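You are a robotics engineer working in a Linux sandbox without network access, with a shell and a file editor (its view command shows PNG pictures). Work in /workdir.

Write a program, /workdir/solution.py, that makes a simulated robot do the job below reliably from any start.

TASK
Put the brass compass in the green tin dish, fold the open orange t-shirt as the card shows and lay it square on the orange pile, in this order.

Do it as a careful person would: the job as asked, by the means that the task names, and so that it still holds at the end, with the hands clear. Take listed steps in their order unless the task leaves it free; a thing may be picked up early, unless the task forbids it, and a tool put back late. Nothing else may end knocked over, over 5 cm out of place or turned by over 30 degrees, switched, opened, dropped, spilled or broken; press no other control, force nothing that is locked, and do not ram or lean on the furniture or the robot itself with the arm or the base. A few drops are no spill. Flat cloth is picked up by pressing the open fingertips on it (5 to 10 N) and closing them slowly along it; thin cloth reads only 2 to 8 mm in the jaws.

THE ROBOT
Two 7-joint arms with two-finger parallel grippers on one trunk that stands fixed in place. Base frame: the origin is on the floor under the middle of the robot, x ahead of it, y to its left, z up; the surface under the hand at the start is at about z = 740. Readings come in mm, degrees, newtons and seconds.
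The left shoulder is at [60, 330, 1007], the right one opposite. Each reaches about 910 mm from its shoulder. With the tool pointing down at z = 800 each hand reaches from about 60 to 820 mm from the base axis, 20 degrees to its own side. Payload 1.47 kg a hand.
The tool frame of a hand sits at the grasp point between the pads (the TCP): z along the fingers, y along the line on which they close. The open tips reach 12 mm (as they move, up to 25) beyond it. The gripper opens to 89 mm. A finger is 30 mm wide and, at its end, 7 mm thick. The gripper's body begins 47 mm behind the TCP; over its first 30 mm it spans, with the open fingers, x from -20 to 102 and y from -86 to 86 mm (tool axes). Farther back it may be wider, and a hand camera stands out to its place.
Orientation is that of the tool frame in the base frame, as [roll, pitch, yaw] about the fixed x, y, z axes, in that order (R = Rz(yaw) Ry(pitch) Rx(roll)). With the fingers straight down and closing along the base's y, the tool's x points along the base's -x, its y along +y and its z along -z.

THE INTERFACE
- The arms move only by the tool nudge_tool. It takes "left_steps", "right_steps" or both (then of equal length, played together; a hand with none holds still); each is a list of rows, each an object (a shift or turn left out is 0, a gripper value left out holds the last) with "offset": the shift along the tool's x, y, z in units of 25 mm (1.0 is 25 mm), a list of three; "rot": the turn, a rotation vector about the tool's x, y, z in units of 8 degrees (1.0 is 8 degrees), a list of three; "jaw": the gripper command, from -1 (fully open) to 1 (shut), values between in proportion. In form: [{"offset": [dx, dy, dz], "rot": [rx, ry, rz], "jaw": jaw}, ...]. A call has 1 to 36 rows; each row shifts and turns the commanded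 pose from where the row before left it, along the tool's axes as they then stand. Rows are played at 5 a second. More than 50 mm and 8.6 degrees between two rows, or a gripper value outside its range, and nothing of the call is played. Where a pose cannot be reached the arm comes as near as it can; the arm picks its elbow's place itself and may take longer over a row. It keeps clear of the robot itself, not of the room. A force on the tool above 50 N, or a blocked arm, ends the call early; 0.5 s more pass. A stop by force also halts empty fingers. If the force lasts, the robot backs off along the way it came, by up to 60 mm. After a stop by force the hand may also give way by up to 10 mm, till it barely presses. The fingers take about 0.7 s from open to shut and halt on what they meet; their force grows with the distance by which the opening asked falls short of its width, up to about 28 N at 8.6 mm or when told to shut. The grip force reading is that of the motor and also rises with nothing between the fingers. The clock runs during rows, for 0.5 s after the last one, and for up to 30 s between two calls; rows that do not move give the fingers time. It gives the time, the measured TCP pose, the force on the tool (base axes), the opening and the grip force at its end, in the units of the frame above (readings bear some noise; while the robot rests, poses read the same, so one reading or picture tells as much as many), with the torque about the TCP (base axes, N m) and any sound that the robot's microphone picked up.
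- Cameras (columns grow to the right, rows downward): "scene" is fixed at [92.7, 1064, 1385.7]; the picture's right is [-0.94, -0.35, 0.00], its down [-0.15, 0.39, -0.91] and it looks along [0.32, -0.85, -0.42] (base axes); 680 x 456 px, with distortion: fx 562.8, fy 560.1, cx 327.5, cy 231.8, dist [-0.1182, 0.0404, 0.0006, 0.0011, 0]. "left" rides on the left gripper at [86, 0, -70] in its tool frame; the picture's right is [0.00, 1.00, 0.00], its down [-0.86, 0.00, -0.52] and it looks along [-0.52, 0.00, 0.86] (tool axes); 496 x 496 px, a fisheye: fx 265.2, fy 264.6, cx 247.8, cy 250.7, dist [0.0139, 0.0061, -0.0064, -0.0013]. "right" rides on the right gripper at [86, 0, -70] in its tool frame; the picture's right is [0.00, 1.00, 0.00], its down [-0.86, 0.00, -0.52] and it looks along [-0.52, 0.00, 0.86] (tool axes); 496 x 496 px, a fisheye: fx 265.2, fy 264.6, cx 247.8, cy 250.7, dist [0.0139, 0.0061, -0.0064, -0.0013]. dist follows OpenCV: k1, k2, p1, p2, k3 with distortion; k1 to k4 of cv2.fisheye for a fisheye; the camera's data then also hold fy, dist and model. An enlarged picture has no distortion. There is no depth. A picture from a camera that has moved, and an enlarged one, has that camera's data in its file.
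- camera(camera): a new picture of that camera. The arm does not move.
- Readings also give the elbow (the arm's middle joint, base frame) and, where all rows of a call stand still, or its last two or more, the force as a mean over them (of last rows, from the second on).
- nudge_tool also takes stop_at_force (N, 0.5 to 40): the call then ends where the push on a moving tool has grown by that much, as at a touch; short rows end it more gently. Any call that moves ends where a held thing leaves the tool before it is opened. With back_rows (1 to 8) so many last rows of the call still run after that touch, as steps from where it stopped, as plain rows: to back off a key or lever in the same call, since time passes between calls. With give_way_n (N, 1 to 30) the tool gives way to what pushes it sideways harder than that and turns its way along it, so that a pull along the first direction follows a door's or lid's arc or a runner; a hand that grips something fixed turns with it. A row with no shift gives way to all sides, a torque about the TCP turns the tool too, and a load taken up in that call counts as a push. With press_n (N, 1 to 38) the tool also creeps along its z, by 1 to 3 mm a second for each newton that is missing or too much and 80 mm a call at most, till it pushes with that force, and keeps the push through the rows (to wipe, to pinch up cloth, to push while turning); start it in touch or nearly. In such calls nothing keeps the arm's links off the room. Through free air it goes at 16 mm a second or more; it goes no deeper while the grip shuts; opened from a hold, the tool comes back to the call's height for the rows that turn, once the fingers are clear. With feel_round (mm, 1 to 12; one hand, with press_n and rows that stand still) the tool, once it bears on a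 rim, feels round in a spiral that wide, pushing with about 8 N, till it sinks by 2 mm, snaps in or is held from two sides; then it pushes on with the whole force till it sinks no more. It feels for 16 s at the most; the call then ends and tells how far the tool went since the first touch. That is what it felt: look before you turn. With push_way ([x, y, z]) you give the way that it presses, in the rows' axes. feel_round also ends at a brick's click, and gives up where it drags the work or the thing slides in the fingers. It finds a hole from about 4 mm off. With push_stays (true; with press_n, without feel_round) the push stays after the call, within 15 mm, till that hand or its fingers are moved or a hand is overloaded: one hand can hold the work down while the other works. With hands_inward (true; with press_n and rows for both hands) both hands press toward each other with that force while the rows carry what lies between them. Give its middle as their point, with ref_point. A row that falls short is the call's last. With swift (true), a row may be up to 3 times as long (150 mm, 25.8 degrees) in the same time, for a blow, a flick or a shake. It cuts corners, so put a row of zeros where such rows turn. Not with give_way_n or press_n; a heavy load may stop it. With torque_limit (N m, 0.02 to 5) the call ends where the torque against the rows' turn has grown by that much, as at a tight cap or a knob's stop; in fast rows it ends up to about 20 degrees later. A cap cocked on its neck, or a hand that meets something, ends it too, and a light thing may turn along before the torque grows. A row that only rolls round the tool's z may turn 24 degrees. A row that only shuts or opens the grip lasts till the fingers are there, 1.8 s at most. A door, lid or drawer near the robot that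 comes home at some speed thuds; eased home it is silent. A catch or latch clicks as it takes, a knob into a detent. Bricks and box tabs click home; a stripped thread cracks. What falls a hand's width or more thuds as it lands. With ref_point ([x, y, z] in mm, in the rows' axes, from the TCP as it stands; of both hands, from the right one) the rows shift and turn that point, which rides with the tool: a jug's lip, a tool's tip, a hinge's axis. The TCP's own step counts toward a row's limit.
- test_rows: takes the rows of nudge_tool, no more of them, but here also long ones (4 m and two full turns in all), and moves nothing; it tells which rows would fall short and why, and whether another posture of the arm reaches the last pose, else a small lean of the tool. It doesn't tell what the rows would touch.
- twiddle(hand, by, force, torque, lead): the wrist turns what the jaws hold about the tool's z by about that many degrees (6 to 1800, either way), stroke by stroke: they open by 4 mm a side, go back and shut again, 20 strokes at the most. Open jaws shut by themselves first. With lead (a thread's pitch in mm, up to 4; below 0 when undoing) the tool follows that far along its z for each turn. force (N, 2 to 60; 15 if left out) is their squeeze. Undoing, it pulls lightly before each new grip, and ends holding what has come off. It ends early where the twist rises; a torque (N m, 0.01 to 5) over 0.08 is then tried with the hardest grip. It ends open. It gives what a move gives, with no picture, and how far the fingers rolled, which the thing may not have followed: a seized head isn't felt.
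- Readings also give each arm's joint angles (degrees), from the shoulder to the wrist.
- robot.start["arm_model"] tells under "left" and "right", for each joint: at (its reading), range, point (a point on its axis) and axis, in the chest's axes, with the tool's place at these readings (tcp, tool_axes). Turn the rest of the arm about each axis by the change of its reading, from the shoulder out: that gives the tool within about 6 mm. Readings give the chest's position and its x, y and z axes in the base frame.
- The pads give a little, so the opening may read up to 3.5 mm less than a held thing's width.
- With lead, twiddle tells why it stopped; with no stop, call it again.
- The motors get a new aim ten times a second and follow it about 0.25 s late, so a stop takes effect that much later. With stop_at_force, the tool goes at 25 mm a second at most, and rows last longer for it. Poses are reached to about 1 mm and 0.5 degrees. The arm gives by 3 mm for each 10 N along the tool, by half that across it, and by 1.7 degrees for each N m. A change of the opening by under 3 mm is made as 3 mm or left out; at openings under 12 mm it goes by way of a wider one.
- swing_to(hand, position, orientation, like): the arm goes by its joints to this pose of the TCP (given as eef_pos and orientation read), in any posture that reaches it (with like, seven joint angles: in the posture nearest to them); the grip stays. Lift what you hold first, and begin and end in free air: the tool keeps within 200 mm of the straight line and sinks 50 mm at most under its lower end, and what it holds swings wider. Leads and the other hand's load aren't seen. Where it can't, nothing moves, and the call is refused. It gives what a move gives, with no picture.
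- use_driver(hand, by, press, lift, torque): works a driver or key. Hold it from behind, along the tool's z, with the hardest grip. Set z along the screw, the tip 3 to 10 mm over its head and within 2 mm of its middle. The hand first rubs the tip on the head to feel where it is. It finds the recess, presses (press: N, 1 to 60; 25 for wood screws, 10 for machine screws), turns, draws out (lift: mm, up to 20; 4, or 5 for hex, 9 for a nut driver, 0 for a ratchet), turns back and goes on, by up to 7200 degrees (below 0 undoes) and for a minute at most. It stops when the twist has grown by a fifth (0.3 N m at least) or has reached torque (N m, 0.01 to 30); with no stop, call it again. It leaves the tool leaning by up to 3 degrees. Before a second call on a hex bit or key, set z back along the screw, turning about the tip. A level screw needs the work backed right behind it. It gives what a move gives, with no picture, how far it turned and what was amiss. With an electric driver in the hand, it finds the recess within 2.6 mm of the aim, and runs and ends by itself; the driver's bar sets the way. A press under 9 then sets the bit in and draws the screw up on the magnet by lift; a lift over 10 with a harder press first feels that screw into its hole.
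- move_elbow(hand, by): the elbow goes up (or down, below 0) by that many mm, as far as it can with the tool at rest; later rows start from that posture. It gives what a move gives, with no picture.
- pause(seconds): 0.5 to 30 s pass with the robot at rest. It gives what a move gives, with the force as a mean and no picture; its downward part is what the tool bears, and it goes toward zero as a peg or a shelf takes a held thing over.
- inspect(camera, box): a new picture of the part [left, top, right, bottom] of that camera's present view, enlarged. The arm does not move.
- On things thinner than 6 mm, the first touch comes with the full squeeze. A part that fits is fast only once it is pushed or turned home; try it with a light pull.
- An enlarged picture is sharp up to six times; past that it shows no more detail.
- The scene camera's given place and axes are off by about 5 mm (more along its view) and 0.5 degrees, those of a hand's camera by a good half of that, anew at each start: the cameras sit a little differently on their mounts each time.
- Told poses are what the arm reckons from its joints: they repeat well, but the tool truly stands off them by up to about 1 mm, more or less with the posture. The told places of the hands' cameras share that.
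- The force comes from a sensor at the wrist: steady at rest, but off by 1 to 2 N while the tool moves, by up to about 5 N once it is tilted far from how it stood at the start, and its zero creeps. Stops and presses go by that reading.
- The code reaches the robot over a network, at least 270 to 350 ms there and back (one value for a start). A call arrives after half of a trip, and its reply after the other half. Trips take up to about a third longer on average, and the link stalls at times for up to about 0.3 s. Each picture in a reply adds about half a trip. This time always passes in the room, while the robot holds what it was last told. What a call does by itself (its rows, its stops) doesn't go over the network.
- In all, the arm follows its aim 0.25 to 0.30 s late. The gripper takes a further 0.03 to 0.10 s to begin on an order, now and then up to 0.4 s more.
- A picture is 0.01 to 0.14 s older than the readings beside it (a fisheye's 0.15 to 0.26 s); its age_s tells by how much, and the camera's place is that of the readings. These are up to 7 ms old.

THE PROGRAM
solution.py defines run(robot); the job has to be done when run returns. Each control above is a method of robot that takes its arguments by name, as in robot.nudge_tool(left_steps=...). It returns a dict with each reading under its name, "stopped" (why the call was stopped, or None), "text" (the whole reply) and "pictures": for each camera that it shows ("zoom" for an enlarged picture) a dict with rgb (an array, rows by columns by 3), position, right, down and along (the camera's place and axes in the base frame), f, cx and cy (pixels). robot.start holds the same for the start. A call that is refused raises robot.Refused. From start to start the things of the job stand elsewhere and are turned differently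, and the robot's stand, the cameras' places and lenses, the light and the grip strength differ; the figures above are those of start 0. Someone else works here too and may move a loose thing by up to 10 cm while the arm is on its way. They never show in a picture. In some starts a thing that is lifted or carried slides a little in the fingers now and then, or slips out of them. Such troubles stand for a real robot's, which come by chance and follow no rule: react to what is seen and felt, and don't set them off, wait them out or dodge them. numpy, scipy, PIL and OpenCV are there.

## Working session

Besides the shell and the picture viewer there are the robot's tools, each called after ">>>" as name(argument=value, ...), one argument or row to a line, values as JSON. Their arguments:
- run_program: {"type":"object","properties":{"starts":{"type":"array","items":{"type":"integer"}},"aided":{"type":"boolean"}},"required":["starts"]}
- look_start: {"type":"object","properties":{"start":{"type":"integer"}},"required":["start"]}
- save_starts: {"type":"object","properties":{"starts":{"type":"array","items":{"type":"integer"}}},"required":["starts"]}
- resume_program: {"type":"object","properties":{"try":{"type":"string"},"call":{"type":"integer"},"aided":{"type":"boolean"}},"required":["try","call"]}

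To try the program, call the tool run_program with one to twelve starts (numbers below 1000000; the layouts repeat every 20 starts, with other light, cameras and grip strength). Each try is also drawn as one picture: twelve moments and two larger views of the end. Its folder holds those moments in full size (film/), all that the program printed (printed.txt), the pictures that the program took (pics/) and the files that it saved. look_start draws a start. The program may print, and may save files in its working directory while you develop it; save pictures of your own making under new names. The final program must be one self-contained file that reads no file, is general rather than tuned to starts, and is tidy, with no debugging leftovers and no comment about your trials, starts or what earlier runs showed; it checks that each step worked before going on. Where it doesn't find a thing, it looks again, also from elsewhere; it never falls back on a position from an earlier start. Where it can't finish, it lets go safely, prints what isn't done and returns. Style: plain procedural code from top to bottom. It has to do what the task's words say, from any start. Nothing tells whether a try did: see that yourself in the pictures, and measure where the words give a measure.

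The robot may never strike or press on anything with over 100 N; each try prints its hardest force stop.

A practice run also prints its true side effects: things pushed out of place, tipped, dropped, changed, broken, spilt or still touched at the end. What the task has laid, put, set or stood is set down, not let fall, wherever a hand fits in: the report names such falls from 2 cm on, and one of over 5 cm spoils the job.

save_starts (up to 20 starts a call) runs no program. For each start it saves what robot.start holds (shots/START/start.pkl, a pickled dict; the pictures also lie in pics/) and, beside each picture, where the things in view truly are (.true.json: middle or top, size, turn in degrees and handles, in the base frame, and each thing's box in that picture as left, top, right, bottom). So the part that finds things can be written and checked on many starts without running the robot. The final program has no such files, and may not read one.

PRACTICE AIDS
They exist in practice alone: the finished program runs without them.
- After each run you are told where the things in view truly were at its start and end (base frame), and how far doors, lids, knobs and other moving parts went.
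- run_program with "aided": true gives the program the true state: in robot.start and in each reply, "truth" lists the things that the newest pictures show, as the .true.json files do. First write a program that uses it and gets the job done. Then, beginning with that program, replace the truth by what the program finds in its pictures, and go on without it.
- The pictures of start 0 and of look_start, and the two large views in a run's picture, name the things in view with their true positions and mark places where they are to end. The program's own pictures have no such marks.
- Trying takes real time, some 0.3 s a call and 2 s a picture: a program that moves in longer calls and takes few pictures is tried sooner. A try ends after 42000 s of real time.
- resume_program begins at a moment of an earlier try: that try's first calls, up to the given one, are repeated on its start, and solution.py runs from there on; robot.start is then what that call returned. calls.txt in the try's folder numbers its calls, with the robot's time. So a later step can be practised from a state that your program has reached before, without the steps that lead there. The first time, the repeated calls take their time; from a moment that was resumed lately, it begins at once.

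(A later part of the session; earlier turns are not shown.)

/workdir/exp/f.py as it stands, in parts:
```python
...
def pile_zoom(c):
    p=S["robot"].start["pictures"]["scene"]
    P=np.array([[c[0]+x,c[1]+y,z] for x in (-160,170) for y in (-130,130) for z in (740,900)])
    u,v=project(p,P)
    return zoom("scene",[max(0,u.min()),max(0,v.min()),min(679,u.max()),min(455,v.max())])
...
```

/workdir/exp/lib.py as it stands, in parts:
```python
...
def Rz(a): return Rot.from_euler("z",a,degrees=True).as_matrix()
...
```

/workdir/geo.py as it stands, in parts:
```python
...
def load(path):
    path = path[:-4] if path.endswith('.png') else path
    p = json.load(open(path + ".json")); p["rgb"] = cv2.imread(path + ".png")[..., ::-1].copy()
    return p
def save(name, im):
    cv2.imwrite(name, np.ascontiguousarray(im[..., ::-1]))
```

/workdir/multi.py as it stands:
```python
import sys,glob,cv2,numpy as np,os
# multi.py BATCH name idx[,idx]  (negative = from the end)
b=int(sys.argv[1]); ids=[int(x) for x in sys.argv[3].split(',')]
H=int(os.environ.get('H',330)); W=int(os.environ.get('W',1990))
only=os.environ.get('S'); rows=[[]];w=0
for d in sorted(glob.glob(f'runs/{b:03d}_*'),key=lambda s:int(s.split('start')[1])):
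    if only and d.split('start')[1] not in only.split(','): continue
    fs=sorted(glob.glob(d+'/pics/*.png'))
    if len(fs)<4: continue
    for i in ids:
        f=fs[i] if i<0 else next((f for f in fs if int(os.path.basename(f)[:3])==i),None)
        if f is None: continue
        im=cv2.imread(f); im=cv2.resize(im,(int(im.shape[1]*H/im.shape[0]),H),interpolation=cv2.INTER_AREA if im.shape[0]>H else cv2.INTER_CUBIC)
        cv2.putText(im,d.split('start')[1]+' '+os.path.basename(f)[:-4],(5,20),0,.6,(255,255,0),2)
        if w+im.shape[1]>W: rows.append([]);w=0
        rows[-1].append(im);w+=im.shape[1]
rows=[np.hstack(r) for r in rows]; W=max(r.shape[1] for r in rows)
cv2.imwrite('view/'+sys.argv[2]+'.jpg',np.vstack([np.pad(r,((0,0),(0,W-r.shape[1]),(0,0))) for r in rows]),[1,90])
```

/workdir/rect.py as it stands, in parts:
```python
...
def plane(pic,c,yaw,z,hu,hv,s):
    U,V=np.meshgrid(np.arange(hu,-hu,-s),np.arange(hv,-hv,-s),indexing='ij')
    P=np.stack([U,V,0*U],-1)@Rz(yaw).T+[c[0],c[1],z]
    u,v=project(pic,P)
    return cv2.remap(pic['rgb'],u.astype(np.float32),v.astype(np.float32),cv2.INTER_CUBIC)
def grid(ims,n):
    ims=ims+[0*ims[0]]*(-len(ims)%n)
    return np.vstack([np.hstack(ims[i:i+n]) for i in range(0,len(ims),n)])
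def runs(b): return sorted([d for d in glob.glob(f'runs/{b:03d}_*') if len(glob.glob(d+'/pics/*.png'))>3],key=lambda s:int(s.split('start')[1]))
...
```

View /workdir/view/a.jpg

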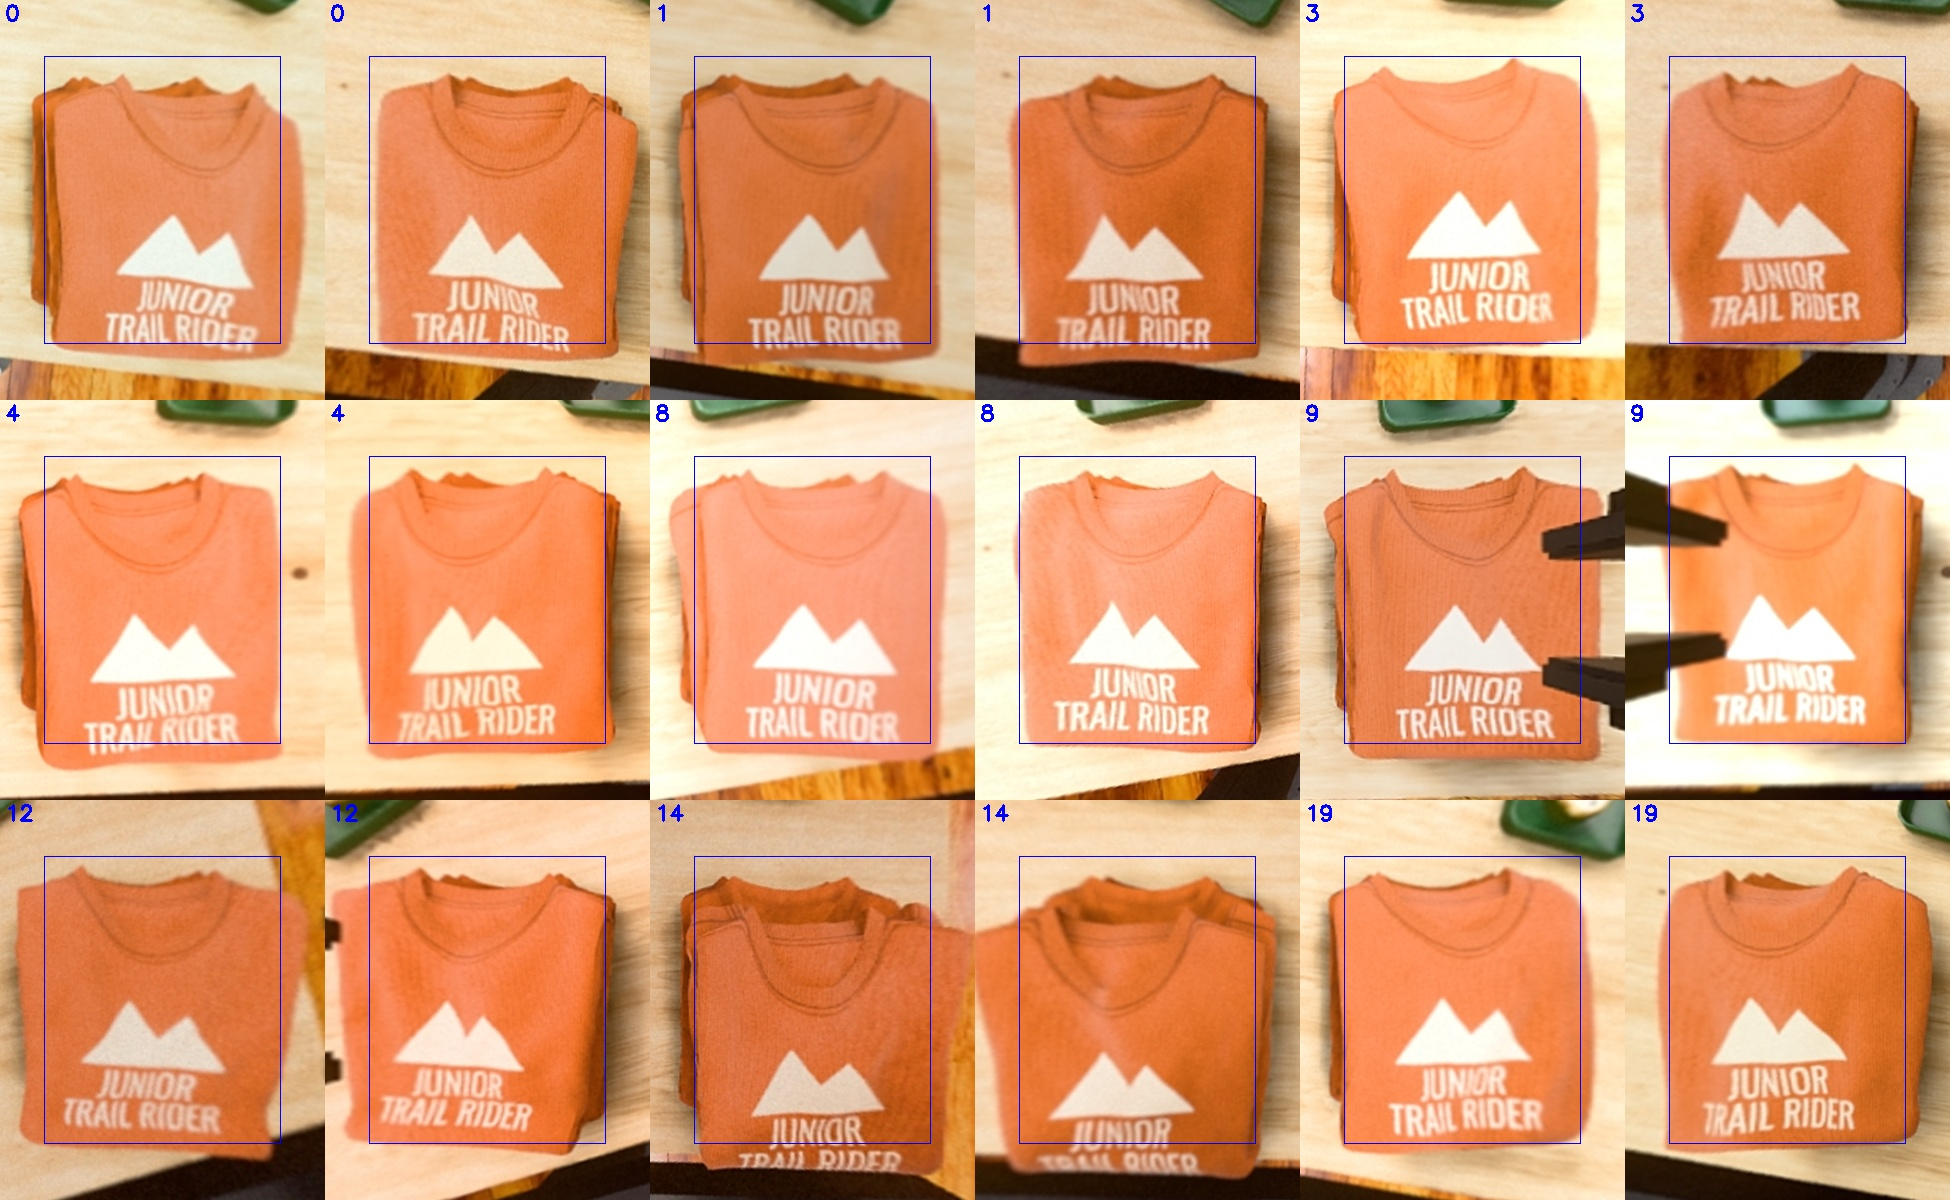

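```bash
cd /workdir && cat > strip.py <<'E'
from rect import *
def orange(im):
    a=im.astype(np.float32)+1; return (a[...,1]/a[...,0])
ims=[]
for d in runs(int(sys.argv[1])):
    k=int(d.split('start')[1]); fs=[f for f in sorted(glob.glob(d+'/pics/*_left.png'))]
    pic=load(fs[int(sys.argv[2])])
    im=plane(pic,(480,220),7,748,300,260,1); g=orange(im); m=(g<0.72).astype(np.uint8)
    m=cv2.morphologyEx(m,cv2.MORPH_OPEN,np.ones((5,5)))
    n,L,st,ce=cv2.connectedComponentsWithStats(m); 
    j=1+np.argmax([ (L[150:450,100:420]==i).sum() for i in range(1,n)])
    rows=np.where((L==j).any(1))[0]; top=rows[0]
    ws=[]
    for u in (40,100,160,226,300,360,420):
        c=np.where(L[top+u]==j)[0]; ws.append((c[0],c[-1]))
    ws=np.array(ws); print(k,'width',ws[:,1]-ws[:,0]+1,'mid',ws.mean(1)-ws.mean(1)[0])
    c=int(ws.mean()); im=np.pad(im,((0,0),(200,200),(0,0)))[max(top-15,0):max(top-15,0)+480,c+200-110:c+200+110].copy()
    cv2.putText(im,str(k),(5,20),0,.7,(0,0,255),2); ims.append(cv2.resize(im,(220,480)))
save('view/a.jpg',grid(ims,9))
E
python3 strip.py 8 2; cp view/a.jpg view/b.jpg; H=330 python3 multi.py 8 a -6,-5; grep -h "^close" runs/008_start{0,14,9}/log.txt | cut -c1-220
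```

```text
0 width [185 183 182 185 186 187 193] mid [0.  3.  5.5 8.  8.5 9.  9. ]
1 width [180 181 181 187 190 193 195] mid [0.  0.5 0.5 0.5 1.  1.5 1.5]
3 width [183 180 175 182 186 190 418] mid [   0.    -1.5   -4.   -10.5  -15.5  -21.5 -136.5]
4 width [187 187 187 187 188 190 194] mid [0.  2.  4.  5.  4.5 4.5 3.5]
8 width [180 178 178 180 186 187 193] mid [0.  0.  1.  0.  0.  0.5 0.5]
9 width [182 180 181 184 187 188 196] mid [ 0.   5.  10.5 15.  19.5 23.  27. ]
12 width [184 183 182 186 191 196 197] mid [ 0.   3.5  9.  15.  20.5 25.  30.5]
14 width [184 183 181 182 183 184 188] mid [0.  0.5 2.5 2.  2.5 2.  1. ]
19 width [193 195 195 197 198 197 201] mid [  0.   -2.   -3.   -5.   -8.5 -10.  -15. ]
close t=31.2 real=507 stopped None | l [688.0, 199.5, 767.2] [-179.7, 2.8, -172.9] F[-0.3, 0.6, 7.3] gap 5.2 g 2.8 | r [304.3, 154.9, 767.9] [-179.7, -0.1, 6.8] F[1.1, 0.3, 5.8] gap 5.2 g 7.2
close t=57.9 real=1280 stopped None | l [667.6, 255.2, 767.4] [-179.7, 2.5, -171.9] F[0.0, 0.4, 6.9] gap 5.6 g 5.2 | r [285.3, 201.9, 767.6] [-179.5, -0.3, 8.1] F[0.3, -0.5, 7.1] gap 2.8 g 27.9
close t=93.1 real=1933 stopped None | l [485.3, 224.4, 769.2] [179.4, 0.2, 98.5] F[-0.6, 0.5, 7.1] gap 7.2 g 12.1 | r [504.8, 93.7, 770.1] [-179.6, 0.3, -81.6] F[-0.3, 0.4, 6.8] gap 8.0 g 14.7
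close t=31.9 real=504 stopped None | l [652.7, 96.4, 767.1] [-179.5, 0.2, -172.9] F[-0.7, 0.5, 7.0] gap 3.6 g 27.6 | r [273.1, 52.1, 767.4] [-179.5, -0.6, 7.1] F[1.4, -0.6, 7.2] gap 4.1 g 10.0
close t=57.8 real=1318 stopped None | l [619.8, 242.4, 767.1] [179.9, 0.0, -171.5] F[0.2, 0.0, 6.2] gap 4.4 g 27.6 | r [242.5, 188.6, 767.3] [179.9, 0.0, 8.2] F[0.5, -1.2, 7.0] gap 4.4 g 5.6
close t=89.5 real=1879 stopped None | l [441.9, 210.2, 770.7] [179.5, 7.8, 97.6] F[0.5, -0.2, 5.9] gap 9.2 g 28.3 | r [455.9, 113.4, 771.0] [-179.7, 8.3, -82.3] F[0.0, 0.3, 6.6] gap 8.0 g 26.0
close t=31.6 real=556 stopped None | l [652.0, 147.9, 766.2] [179.9, 0.5, -173.0] F[-0.1, 0.2, 6.8] gap 5.8 g 4.4 | r [273.2, 102.6, 767.3] [-179.7, -0.1, 6.9] F[0.8, -0.8, 7.2] gap 6.1 g 4.0
close t=58.2 real=1302 stopped None | l [622.9, 249.5, 766.3] [-179.9, 0.1, -170.0] F[-0.5, -0.9, 7.5] gap 6.8 g 3.0 | r [244.9, 185.3, 767.2] [-179.8, 0.0, 10.4] F[-0.3, -0.5, 7.0] gap 4.3 g 7.8
close t=93.3 real=1949 stopped None | l [443.4, 212.5, 768.9] [179.6, 0.0, 101.7] F[0.3, -0.5, 5.9] gap 6.8 g 13.0 | r [469.7, 82.6, 769.7] [-179.7, 0.4, -78.3] F[-1.0, 0.4, 6.3] gap 7.6 g 15.8
```

View /workdir/view/b.jpg

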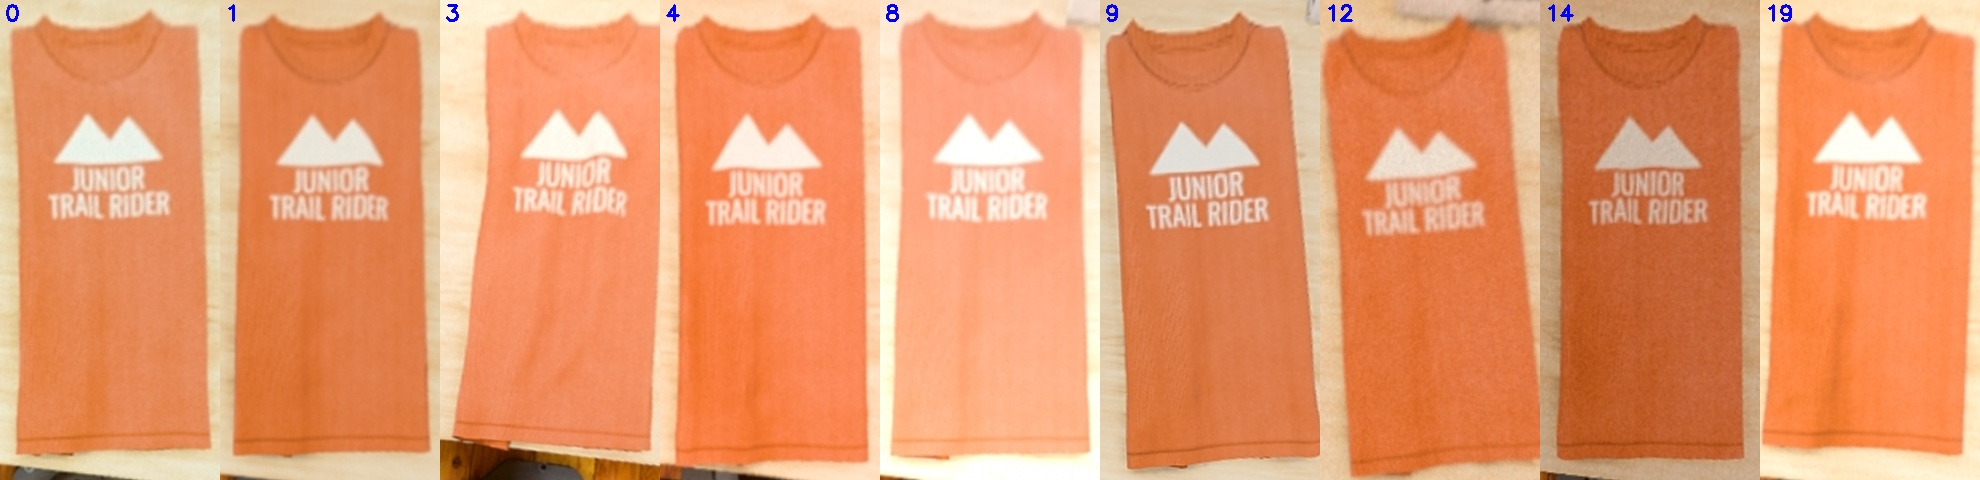

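View /workdir/view/a.jpg

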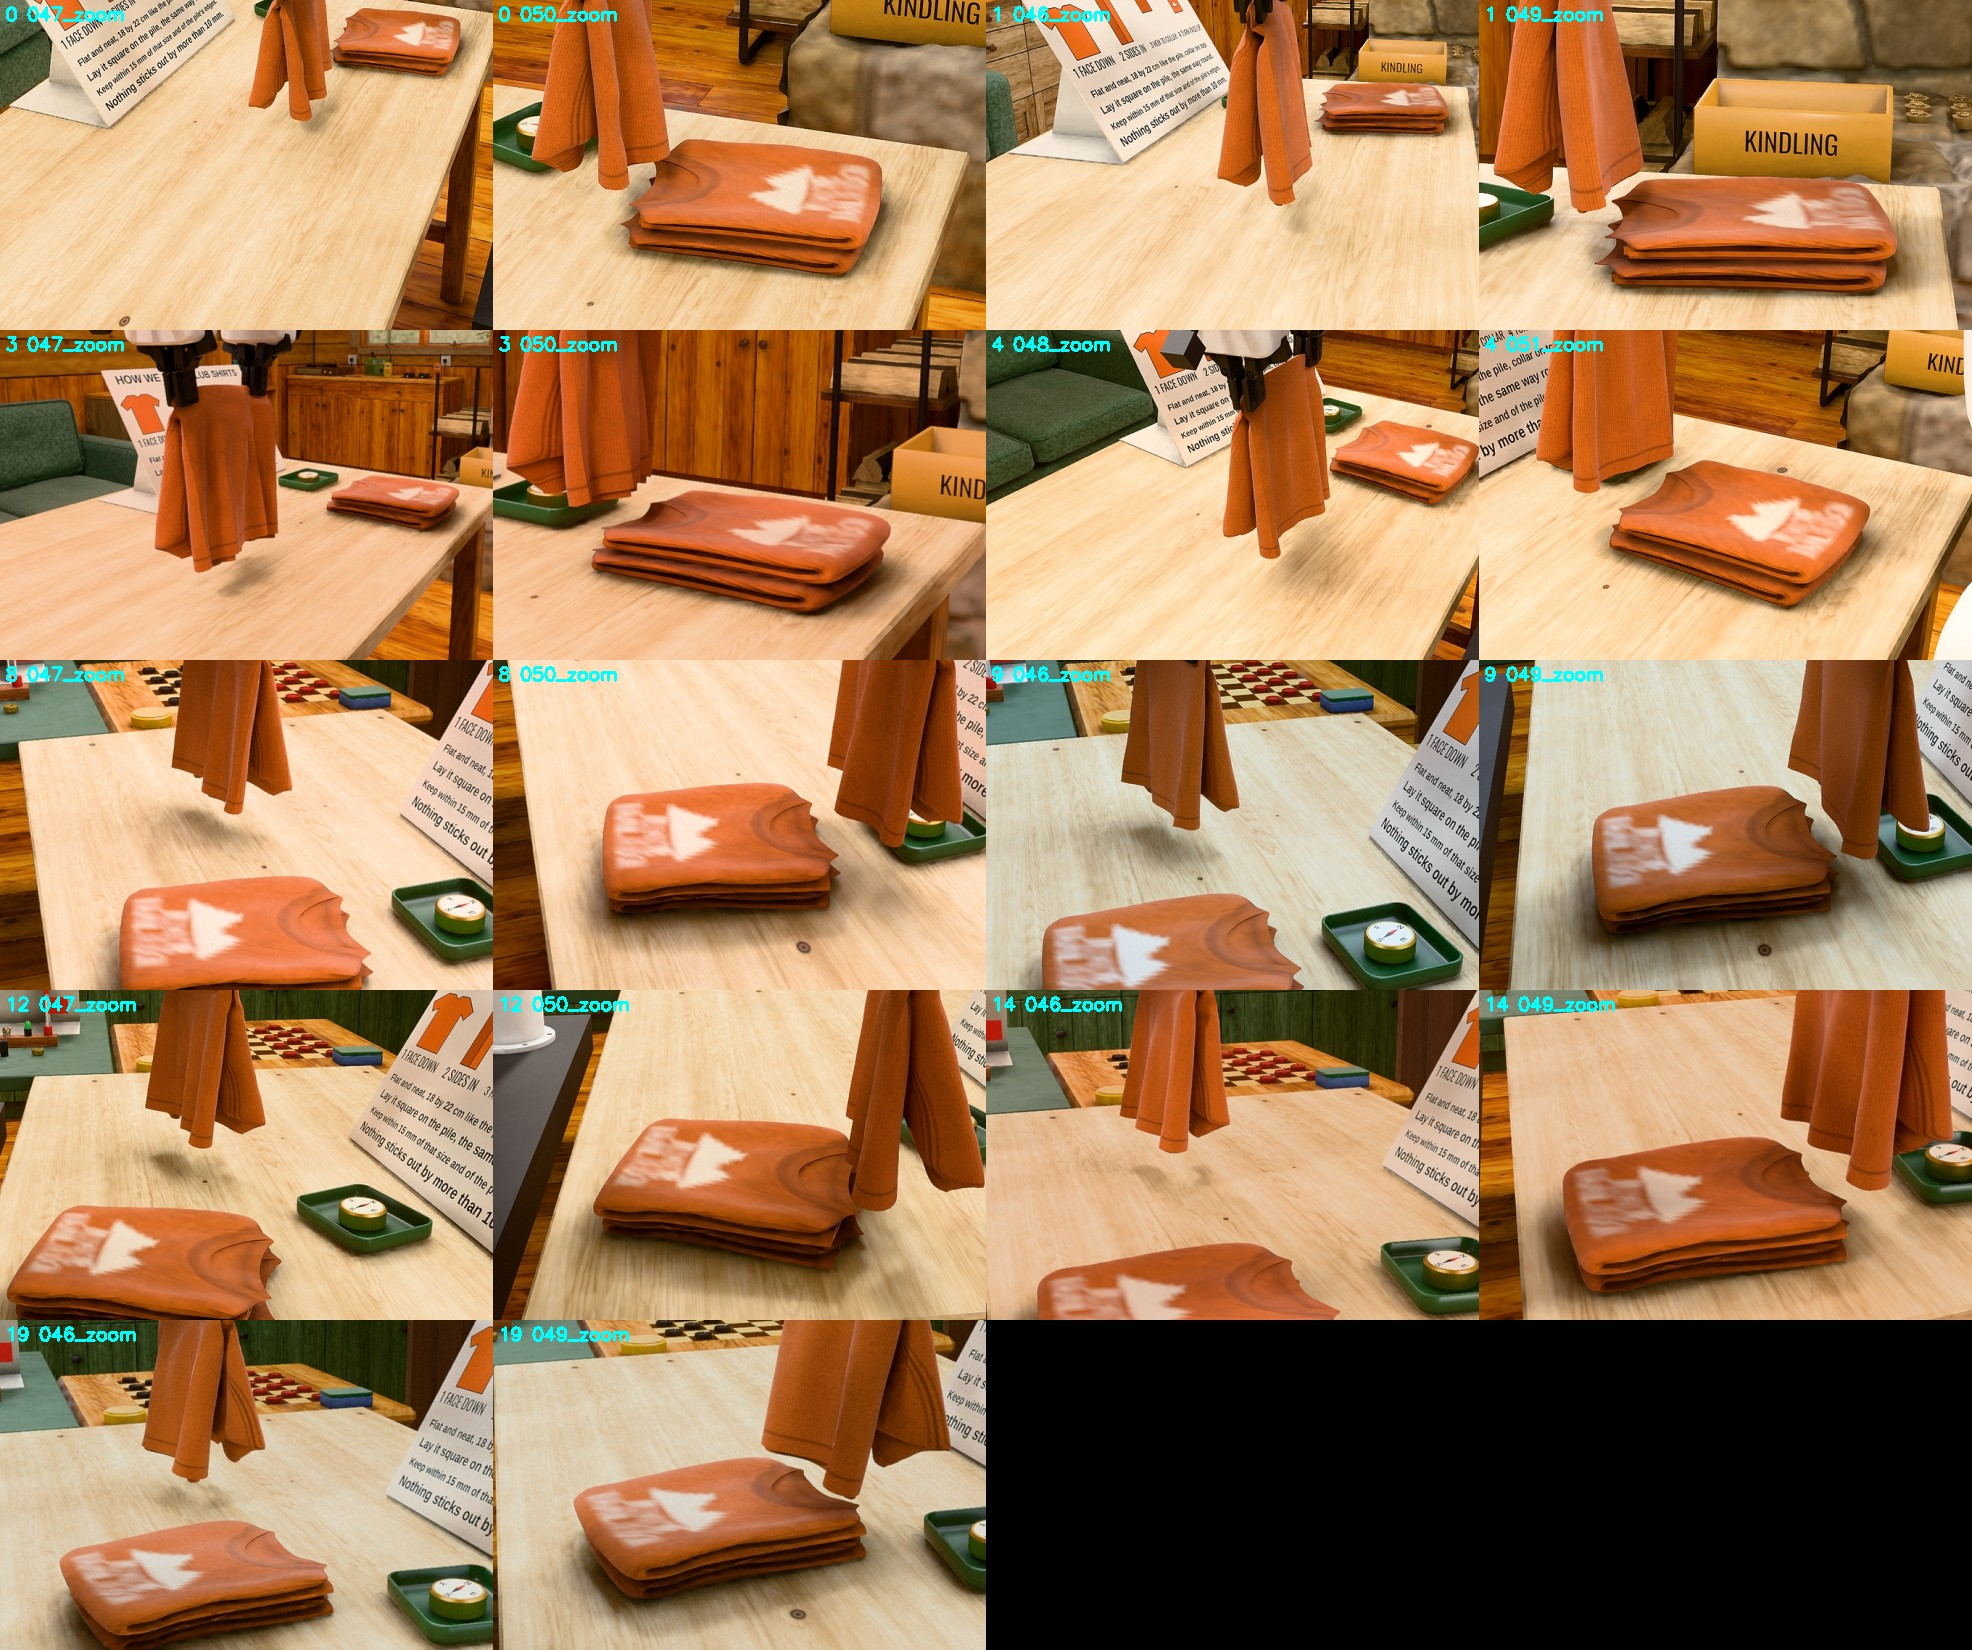

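```bash
cd /workdir && grep -v "^      J" runs/008_start8/log.txt | sed -n '3,8p' | sed 's/| l [^|]*|/|/' | cut -c1-200;  grep -v "^      J" runs/008_start14/log.txt | tail -4 | cut -c1-220; grep -A1 "^open3" runs/008_start1{2,4}/log.txt | grep J | cut -c1-330
```

```text
c1 t=4.2 real=7 stopped None | r [420.0, -150.8, 807.1] [-179.9, 0.0, -179.8] F[-0.1, 0.4, 0.3] gap 72.0 g 0.1
 t=6.2 real=12 stopped None | r [419.8, -151.3, 807.1] [180.0, 0.0, -179.8] F[0.0, 0.1, 0.5] gap 49.3 g 27.7
c2 t=9.2 real=24 stopped None | r [650.4, -166.4, 779.5] [179.8, 0.0, -179.4] F[0.0, 0.4, -1.2] gap 47.2 g 22.5
c3 t=10.7 real=29 stopped None | r [652.2, -164.4, 776.7] [179.8, 0.2, -178.9] F[-2.5, -1.1, 9.5] gap 47.2 g 22.7
 t=12.6 real=36 stopped None | r [652.0, -164.2, 776.7] [180.0, 0.3, -178.9] F[0.0, 0.4, 0.3] gap 61.6 g 0.1
c4 t=15.2 real=44 stopped None | r [427.6, -180.4, 944.2] [-179.9, -0.1, -179.9] F[-0.1, -0.1, -0.6] gap 61.6 g 0.1
carry t=98.9 real=2328 stopped None | l [482.4, -206.3, 1012.6] [171.3, 15.8, 88.7] F[0.4, -20.1, 0.1] gap 9.2 g 27.7 | r [484.4, -340.0, 1015.8] [-171.6, 14.8, -86.3] F[-0.7, 19.8, -0.4] gap 8.0 g 25.6
down3 t=104.2 real=2615 stopped None | l [257.2, -207.9, 827.2] [179.3, 16.1, 90.7] F[0.0, -27.6, -0.6] gap 8.8 g 27.5 | r [254.4, -348.9, 821.8] [-179.5, 15.8, -89.8] F[1.7, 27.8, 4.5] gap 8.0 g 25.8
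open3 t=107.0 real=2720 stopped None | l [219.9, -194.0, 821.7] [-179.9, 12.9, 91.7] F[0.3, -3.3, 0.2] gap 23.6 g 0.0 | r [222.3, -354.7, 828.9] [-179.8, 13.5, -89.2] F[-0.2, 3.5, 0.3] gap 24.0 g 0.5
away3 t=110.0 real=2764 stopped None | l [346.9, -206.3, 1003.4] [-179.9, 14.3, 91.1] F[-0.2, 0.4, 0.2] gap 23.6 g 0.0 | r [350.4, -345.5, 1006.6] [-179.9, 14.8, -89.1] F[-0.5, 0.1, 0.2] gap 24.0 g 0.1
runs/008_start12/log.txt-      J [29.2, 9.0, 28.8, 136.1, 5.0, 30.5, 127.8] [12.6, -49.1, 18.2, 181.3, 30.4, 44.3, 110.3] E [127.0, 264.1, 1288.8] [-127.9, -354.9, 1237.1] right hand out of reach, approached as far as the arm can: row 4 (row 4: the arm would meet the robot's body; short by 9.0 mm and 0.0 degrees)
runs/008_start14/log.txt-      J [49.5, 21.0, 22.9, 121.9, -8.9, 26.6, 169.4] [3.0, -67.1, -43.2, 181.2, -28.8, 66.0, 87.1] E [141.9, 201.8, 1262.9] [-193.0, -379.0, 1156.0]
```

>>> save_starts(
  starts=[100,101,102,103,104,105,106,107,108,109,110,111,112,113,114,115,116,117,118,119],
)

```text
shots/100: start.pkl, pics/000_scene.true.json, pics/000_right.true.json, pics/000_left.true.json
shots/101: start.pkl, pics/000_scene.true.json, pics/000_right.true.json, pics/000_left.true.json
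shots/102: start.pkl, pics/000_scene.true.json, pics/000_right.true.json, pics/000_left.true.json
shots/103: start.pkl, pics/000_scene.true.json, pics/000_right.true.json, pics/000_left.true.json
shots/104: start.pkl, pics/000_scene.true.json, pics/000_right.true.json, pics/000_left.true.json
shots/105: start.pkl, pics/000_scene.true.json, pics/000_right.true.json, pics/000_left.true.json
shots/106: start.pkl, pics/000_scene.true.json, pics/000_right.true.json, pics/000_left.true.json
shots/107: start.pkl, pics/000_scene.true.json, pics/000_right.true.json, pics/000_left.true.json
shots/108: start.pkl, pics/000_scene.true.json, pics/000_right.true.json, pics/000_left.true.json
shots/109: start.pkl, pics/000_scene.true.json, pics/000_right.true.json, pics/000_left.true.json
shots/110: start.pkl, pics/000_scene.true.json, pics/000_right.true.json, pics/000_left.true.json
shots/111: start.pkl, pics/000_scene.true.json, pics/000_right.true.json, pics/000_left.true.json
shots/112: start.pkl, pics/000_scene.true.json, pics/000_right.true.json, pics/000_left.true.json
shots/113: start.pkl, pics/000_scene.true.json, pics/000_right.true.json, pics/000_left.true.json
shots/114: start.pkl, pics/000_scene.true.json, pics/000_right.true.json, pics/000_left.true.json
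shots/115: start.pkl, pics/000_scene.true.json, pics/000_right.true.json, pics/000_left.true.json
shots/116: start.pkl, pics/000_scene.true.json, pics/000_right.true.json, pics/000_left.true.json
shots/117: start.pkl, pics/000_scene.true.json, pics/000_right.true.json, pics/000_left.true.json
shots/118: start.pkl, pics/000_scene.true.json, pics/000_right.true.json, pics/000_left.true.json
shots/119: start.pkl, pics/000_scene.true.json, pics/000_right.true.json, pics/000_left.true.json
```

```bash
cd /workdir && python3 - <<'E'
from rect import *
ims=[]
for k in range(100,120):
    for c in ('left','right'):
        p=pickle.load(open(f'shots/{k}/start.pkl','rb'))['pictures'][c]
        im=cv2.resize(p['rgb'],(248,248),interpolation=cv2.INTER_AREA); cv2.putText(im,str(k),(5,20),0,.6,(0,0,255),2); ims.append(im)
save('view/a.jpg',grid(ims,8))
for k in (100,101,102): 
    T=json.load(open(f'shots/{k}/pics/000_scene.true.json'))['things']; print(k,[(t['name'][:8],t.get('centre')) for t in T])
E
```

```text
100 [('brass co', [410.0, -119.0, 791.0]), ('compass ', None), ('orange t', [503.0, 269.0, 742.0]), ('folded o', [415.0, -123.0, 771.0]), ('folded o', [427.0, -115.0, 750.0]), ('green ti', [671.0, -208.0, 750.0])]
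101 [('brass co', [354.0, -209.0, 791.0]), ('compass ', None), ('orange t', [471.0, 166.0, 742.0]), ('folded o', [359.0, -213.0, 771.0]), ('folded o', [371.0, -202.0, 750.0]), ('green ti', [596.0, -239.0, 750.0]), ('folding ', [785.0, -140.0, 873.0])]
102 [('brass co', [425.0, -266.0, 791.0]), ('compass ', None), ('orange t', [512.0, 180.0, 742.0]), ('folded o', [431.0, -269.0, 771.0]), ('folded o', [439.0, -261.0, 750.0]), ('green ti', [649.0, -274.0, 750.0])]
```

View /workdir/view/a.jpg

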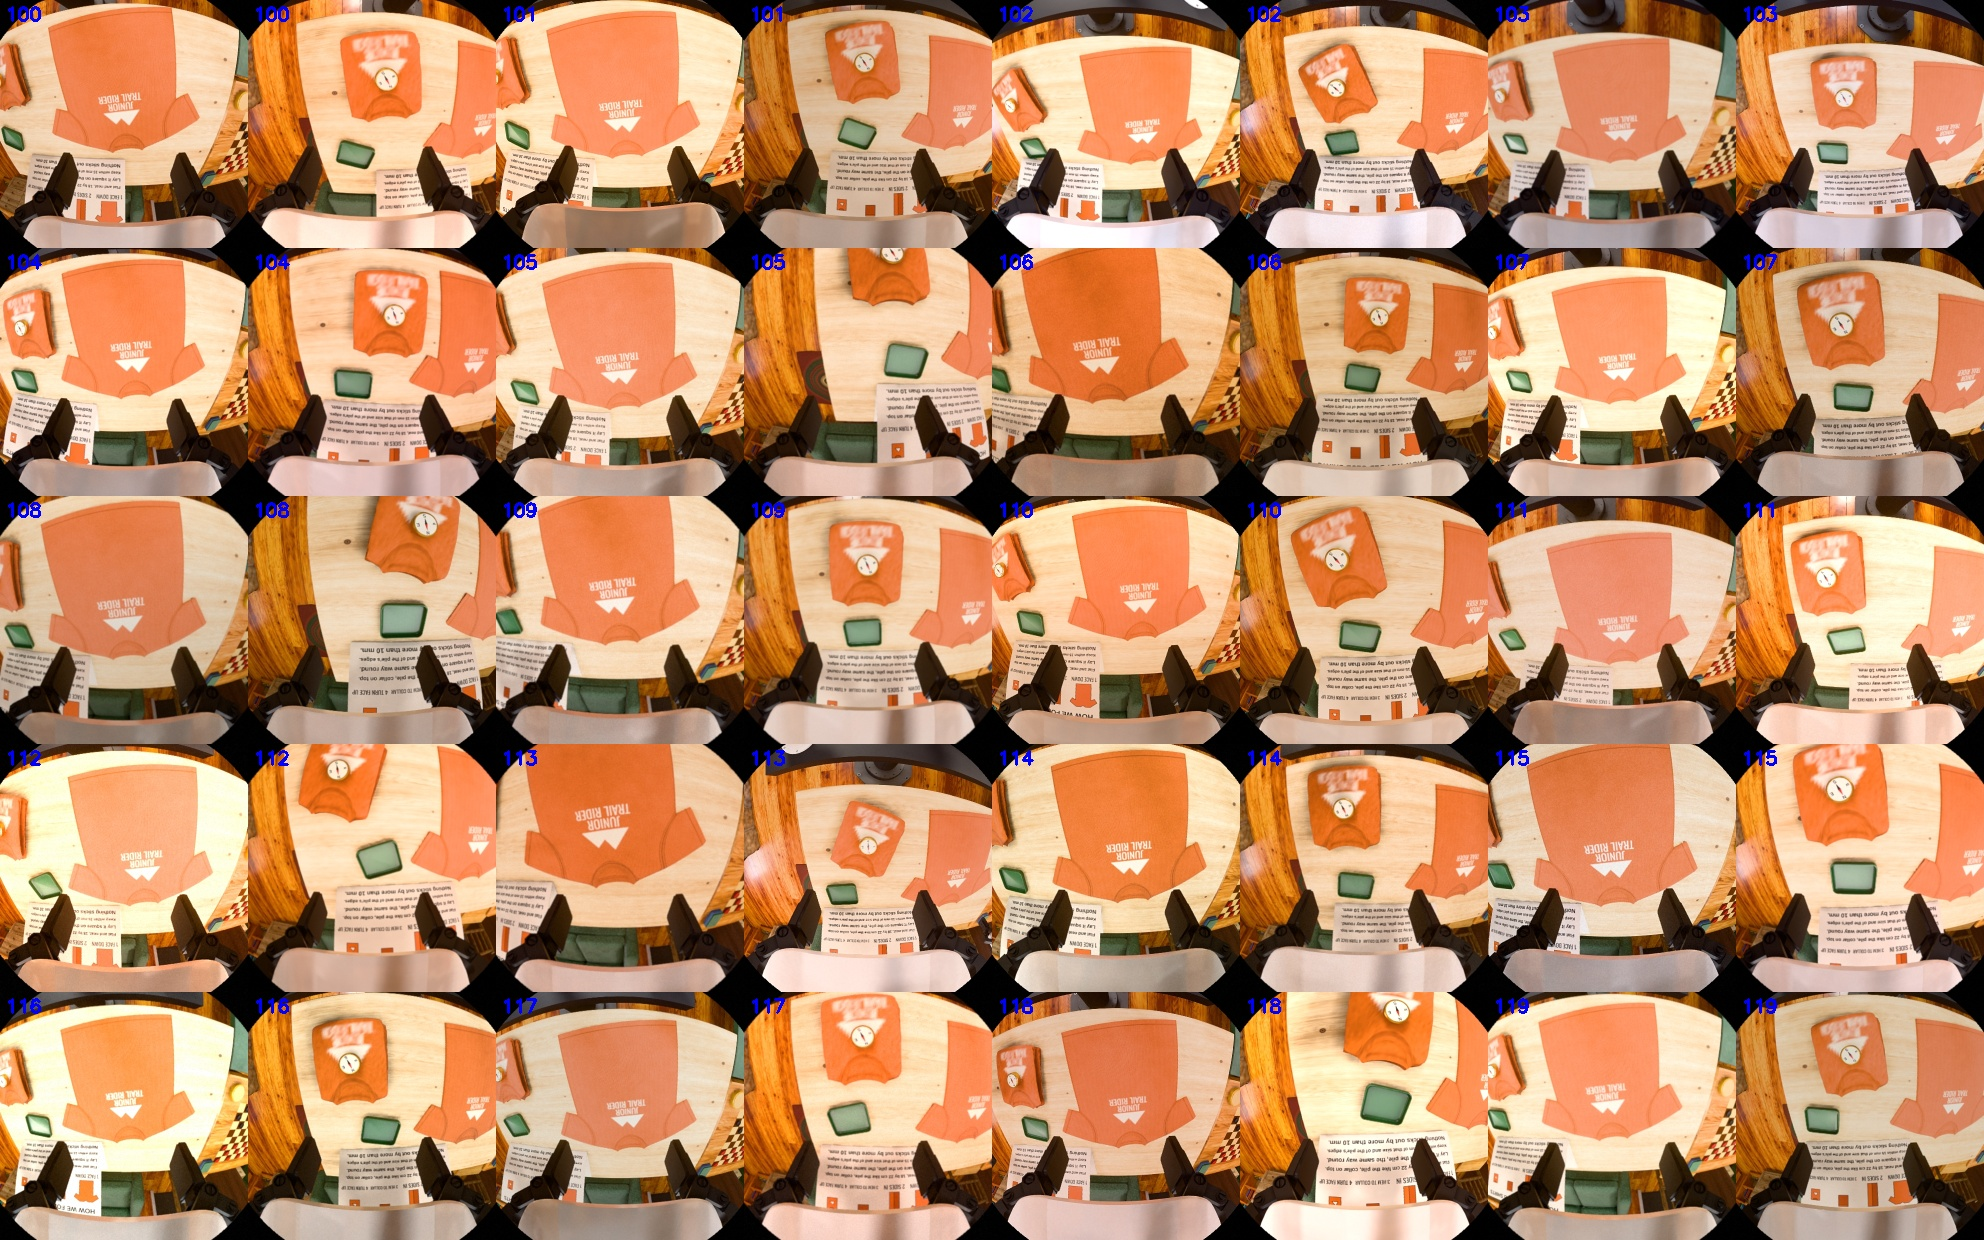

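```bash
cd /workdir && cat > data.py <<'E'
import pickle,json,numpy as np
KS=list(range(20))+list(range(100,120))
def start(k): return pickle.load(open(f'shots/{k}/start.pkl','rb'))
def truth(k):
    d={}
    for c in ('scene','left','right'):
        for t in json.load(open(f'shots/{k}/pics/000_{c}.true.json'))['things']:
            n=t['name']
            if n=='folded orange t-shirt' and t['centre'][2]<760: n='lower'
            d[n]=t
    c=np.array(d['orange t-shirt']['own_corners']); o=(c[0]+c[1])/2; u=np.array(d['orange t-shirt']['neck'])-o
    d['shirt']=np.array([o[0],o[1],np.degrees(np.arctan2(u[1],u[0]))])
    p=d['folded orange t-shirt']; d['pile']=np.array([*p['centre'][:2],p['yaw']+90])
    p=d['green tin dish']; d['dish']=np.array([*p['centre'][:2],p['yaw']])
    d['compass']=np.array(d['brass compass']['centre'])
    return d
E
python3 - <<'E'
from data import *; from rect import *
def patch(p,c,yaw,z,u,v,h=12):
    q=np.array([c[0],c[1],0])+Rz(yaw)@[u,v,0]
    im=plane(p,q,yaw,z,h,h,2).reshape(-1,3)
    return np.median(im,0)
R={}
for k in KS:
    s=start(k)['pictures']; t=truth(k); o=t['shirt']
    for n,v in dict(cloth=patch(s['left'],o,o[2],742,150,0),table=patch(s['left'],o,o[2],742,150,220),pile=patch(s['right'],t['pile'],t['pile'][2],780,50,60),table2=patch(s['right'],t['pile'],t['pile'][2],740,60,140),dish=patch(s['right'],t['dish'],0,745,0,0),floor=patch(s['right'],(450,-560),0,740,0,0)).items():
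        if v.sum()>30: R.setdefault(n,[]).append(v)
for n,v in R.items():
    v=np.array(v); f=lambda x:np.percentile(x,[0,10,50,90,100]).round(2)
    print(n,len(v),'R',f(v[:,0]),'G/R',f(v[:,1]/v[:,0]),'B/G',f(v[:,2]/v[:,1]),'hue',f((v[:,1]-v[:,2])/(v[:,0]-v[:,2]+1e-3)))
E
```

```text
cloth 40 R [197.  217.2 241.  255.  255. ] G/R [0.46 0.51 0.56 0.62 0.73] B/G [0.29 0.49 0.62 0.71 0.77] hue [0.25 0.29 0.33 0.38 0.44]
table 40 R [203.  226.9 249.  255.  255. ] G/R [0.83 0.87 0.91 1.   1.  ] B/G [0.78 0.84 0.87 0.9  1.  ] hue [0.   0.49 0.57 0.92 1.  ]
pile 40 R [205.  219.8 241.  255.  255. ] G/R [0.46 0.48 0.52 0.57 0.6 ] B/G [0.25 0.29 0.48 0.64 0.69] hue [0.3  0.32 0.35 0.4  0.44]
table2 40 R [213.  227.6 250.5 255.  255. ] G/R [0.82 0.83 0.88 0.93 1.  ] B/G [0.75 0.78 0.81 0.86 0.94] hue [0.45 0.49 0.55 0.67 1.  ]
dish 40 R [ 76.   110.25 136.5  178.8  208.  ] G/R [1.1  1.11 1.19 1.32 1.49] B/G [0.67 0.75 0.8  0.88 0.92] hue [-7.816e+01 -1.136e+01  2.830e+00  2.540e+04  3.700e+04]
floor 37 R [115.  143.9 221.  250.4 254. ] G/R [0.53 0.56 0.61 0.67 0.8 ] B/G [0.08 0.19 0.35 0.54 0.92] hue [0.25 0.46 0.5  0.57 0.6 ]
```

```bash
cd /workdir && python3 - <<'E'
from data import *; from rect import *
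A={}
for k in KS:
    s=start(k)['pictures']; t=truth(k); o=t['shirt']
    c=np.r_[o[:2],0]+Rz(o[2])@[225,0,0]
    for n,im in dict(shirt=plane(s['left'],c,o[2],743,260,290,.65),pile=plane(s['right'],t['pile'],t['pile'][2],775,140,120,.35),dish=plane(s['right'],t['dish'],t['dish'][2]+90,756,70,75,.35),comp=plane(s['right'],t['compass'],0,801,70,75,.35)).items():
        A.setdefault(n,[]).append(im)
M={n:np.median(v,0).astype(np.uint8) for n,v in A.items()}
def contour(im,hu,hv,s,eps):
    a=im.astype(float)+1; m=(a[...,1]/a[...,0]<.72).astype(np.uint8)
    cs,_=cv2.findContours(m,cv2.RETR_EXTERNAL,cv2.CHAIN_APPROX_NONE); c=max(cs,key=cv2.contourArea)
    c=cv2.approxPolyDP(c,eps/s,True)[:,0]; return [(round(hu-y*s),round(hv-x*s)) for x,y in c]
print([(u+225,v) for u,v in contour(M['shirt'],260,290,.65,2)]); print(contour(M['pile'],140,120,.35,1.5))
H=800
im=np.hstack([M['shirt'][:H],M['pile'][:H],np.vstack([M['dish'],M['comp']])[:H]]); save('view/a.jpg',im)
E
```

```text
[(347, 250), (339, 257), (331, 258), (248, 205), (247, 199), (259, 172), (254, 166), (-4, 166), (-2, -166), (255, -168), (259, -173), (248, -198), (250, -209), (332, -259), (347, -251), (397, -162), (430, -78), (447, -56), (438, -40), (434, -23), (432, 12), (438, 37), (447, 53), (433, 71), (404, 150)]
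[(87, -86), (98, -57), (106, -48), (98, -25), (95, -5), (98, 24), (106, 51), (97, 63), (92, 78), (86, 87), (77, 91), (-75, 89), (-90, 86), (-105, 77), (-112, 56), (-116, 5), (-113, -37), (-115, -43), (-113, -46), (-110, -70), (-108, -71), (-106, -82), (-97, -87), (-86, -89), (-20, -91), (5, -90), (21, -93), (79, -90)]
```

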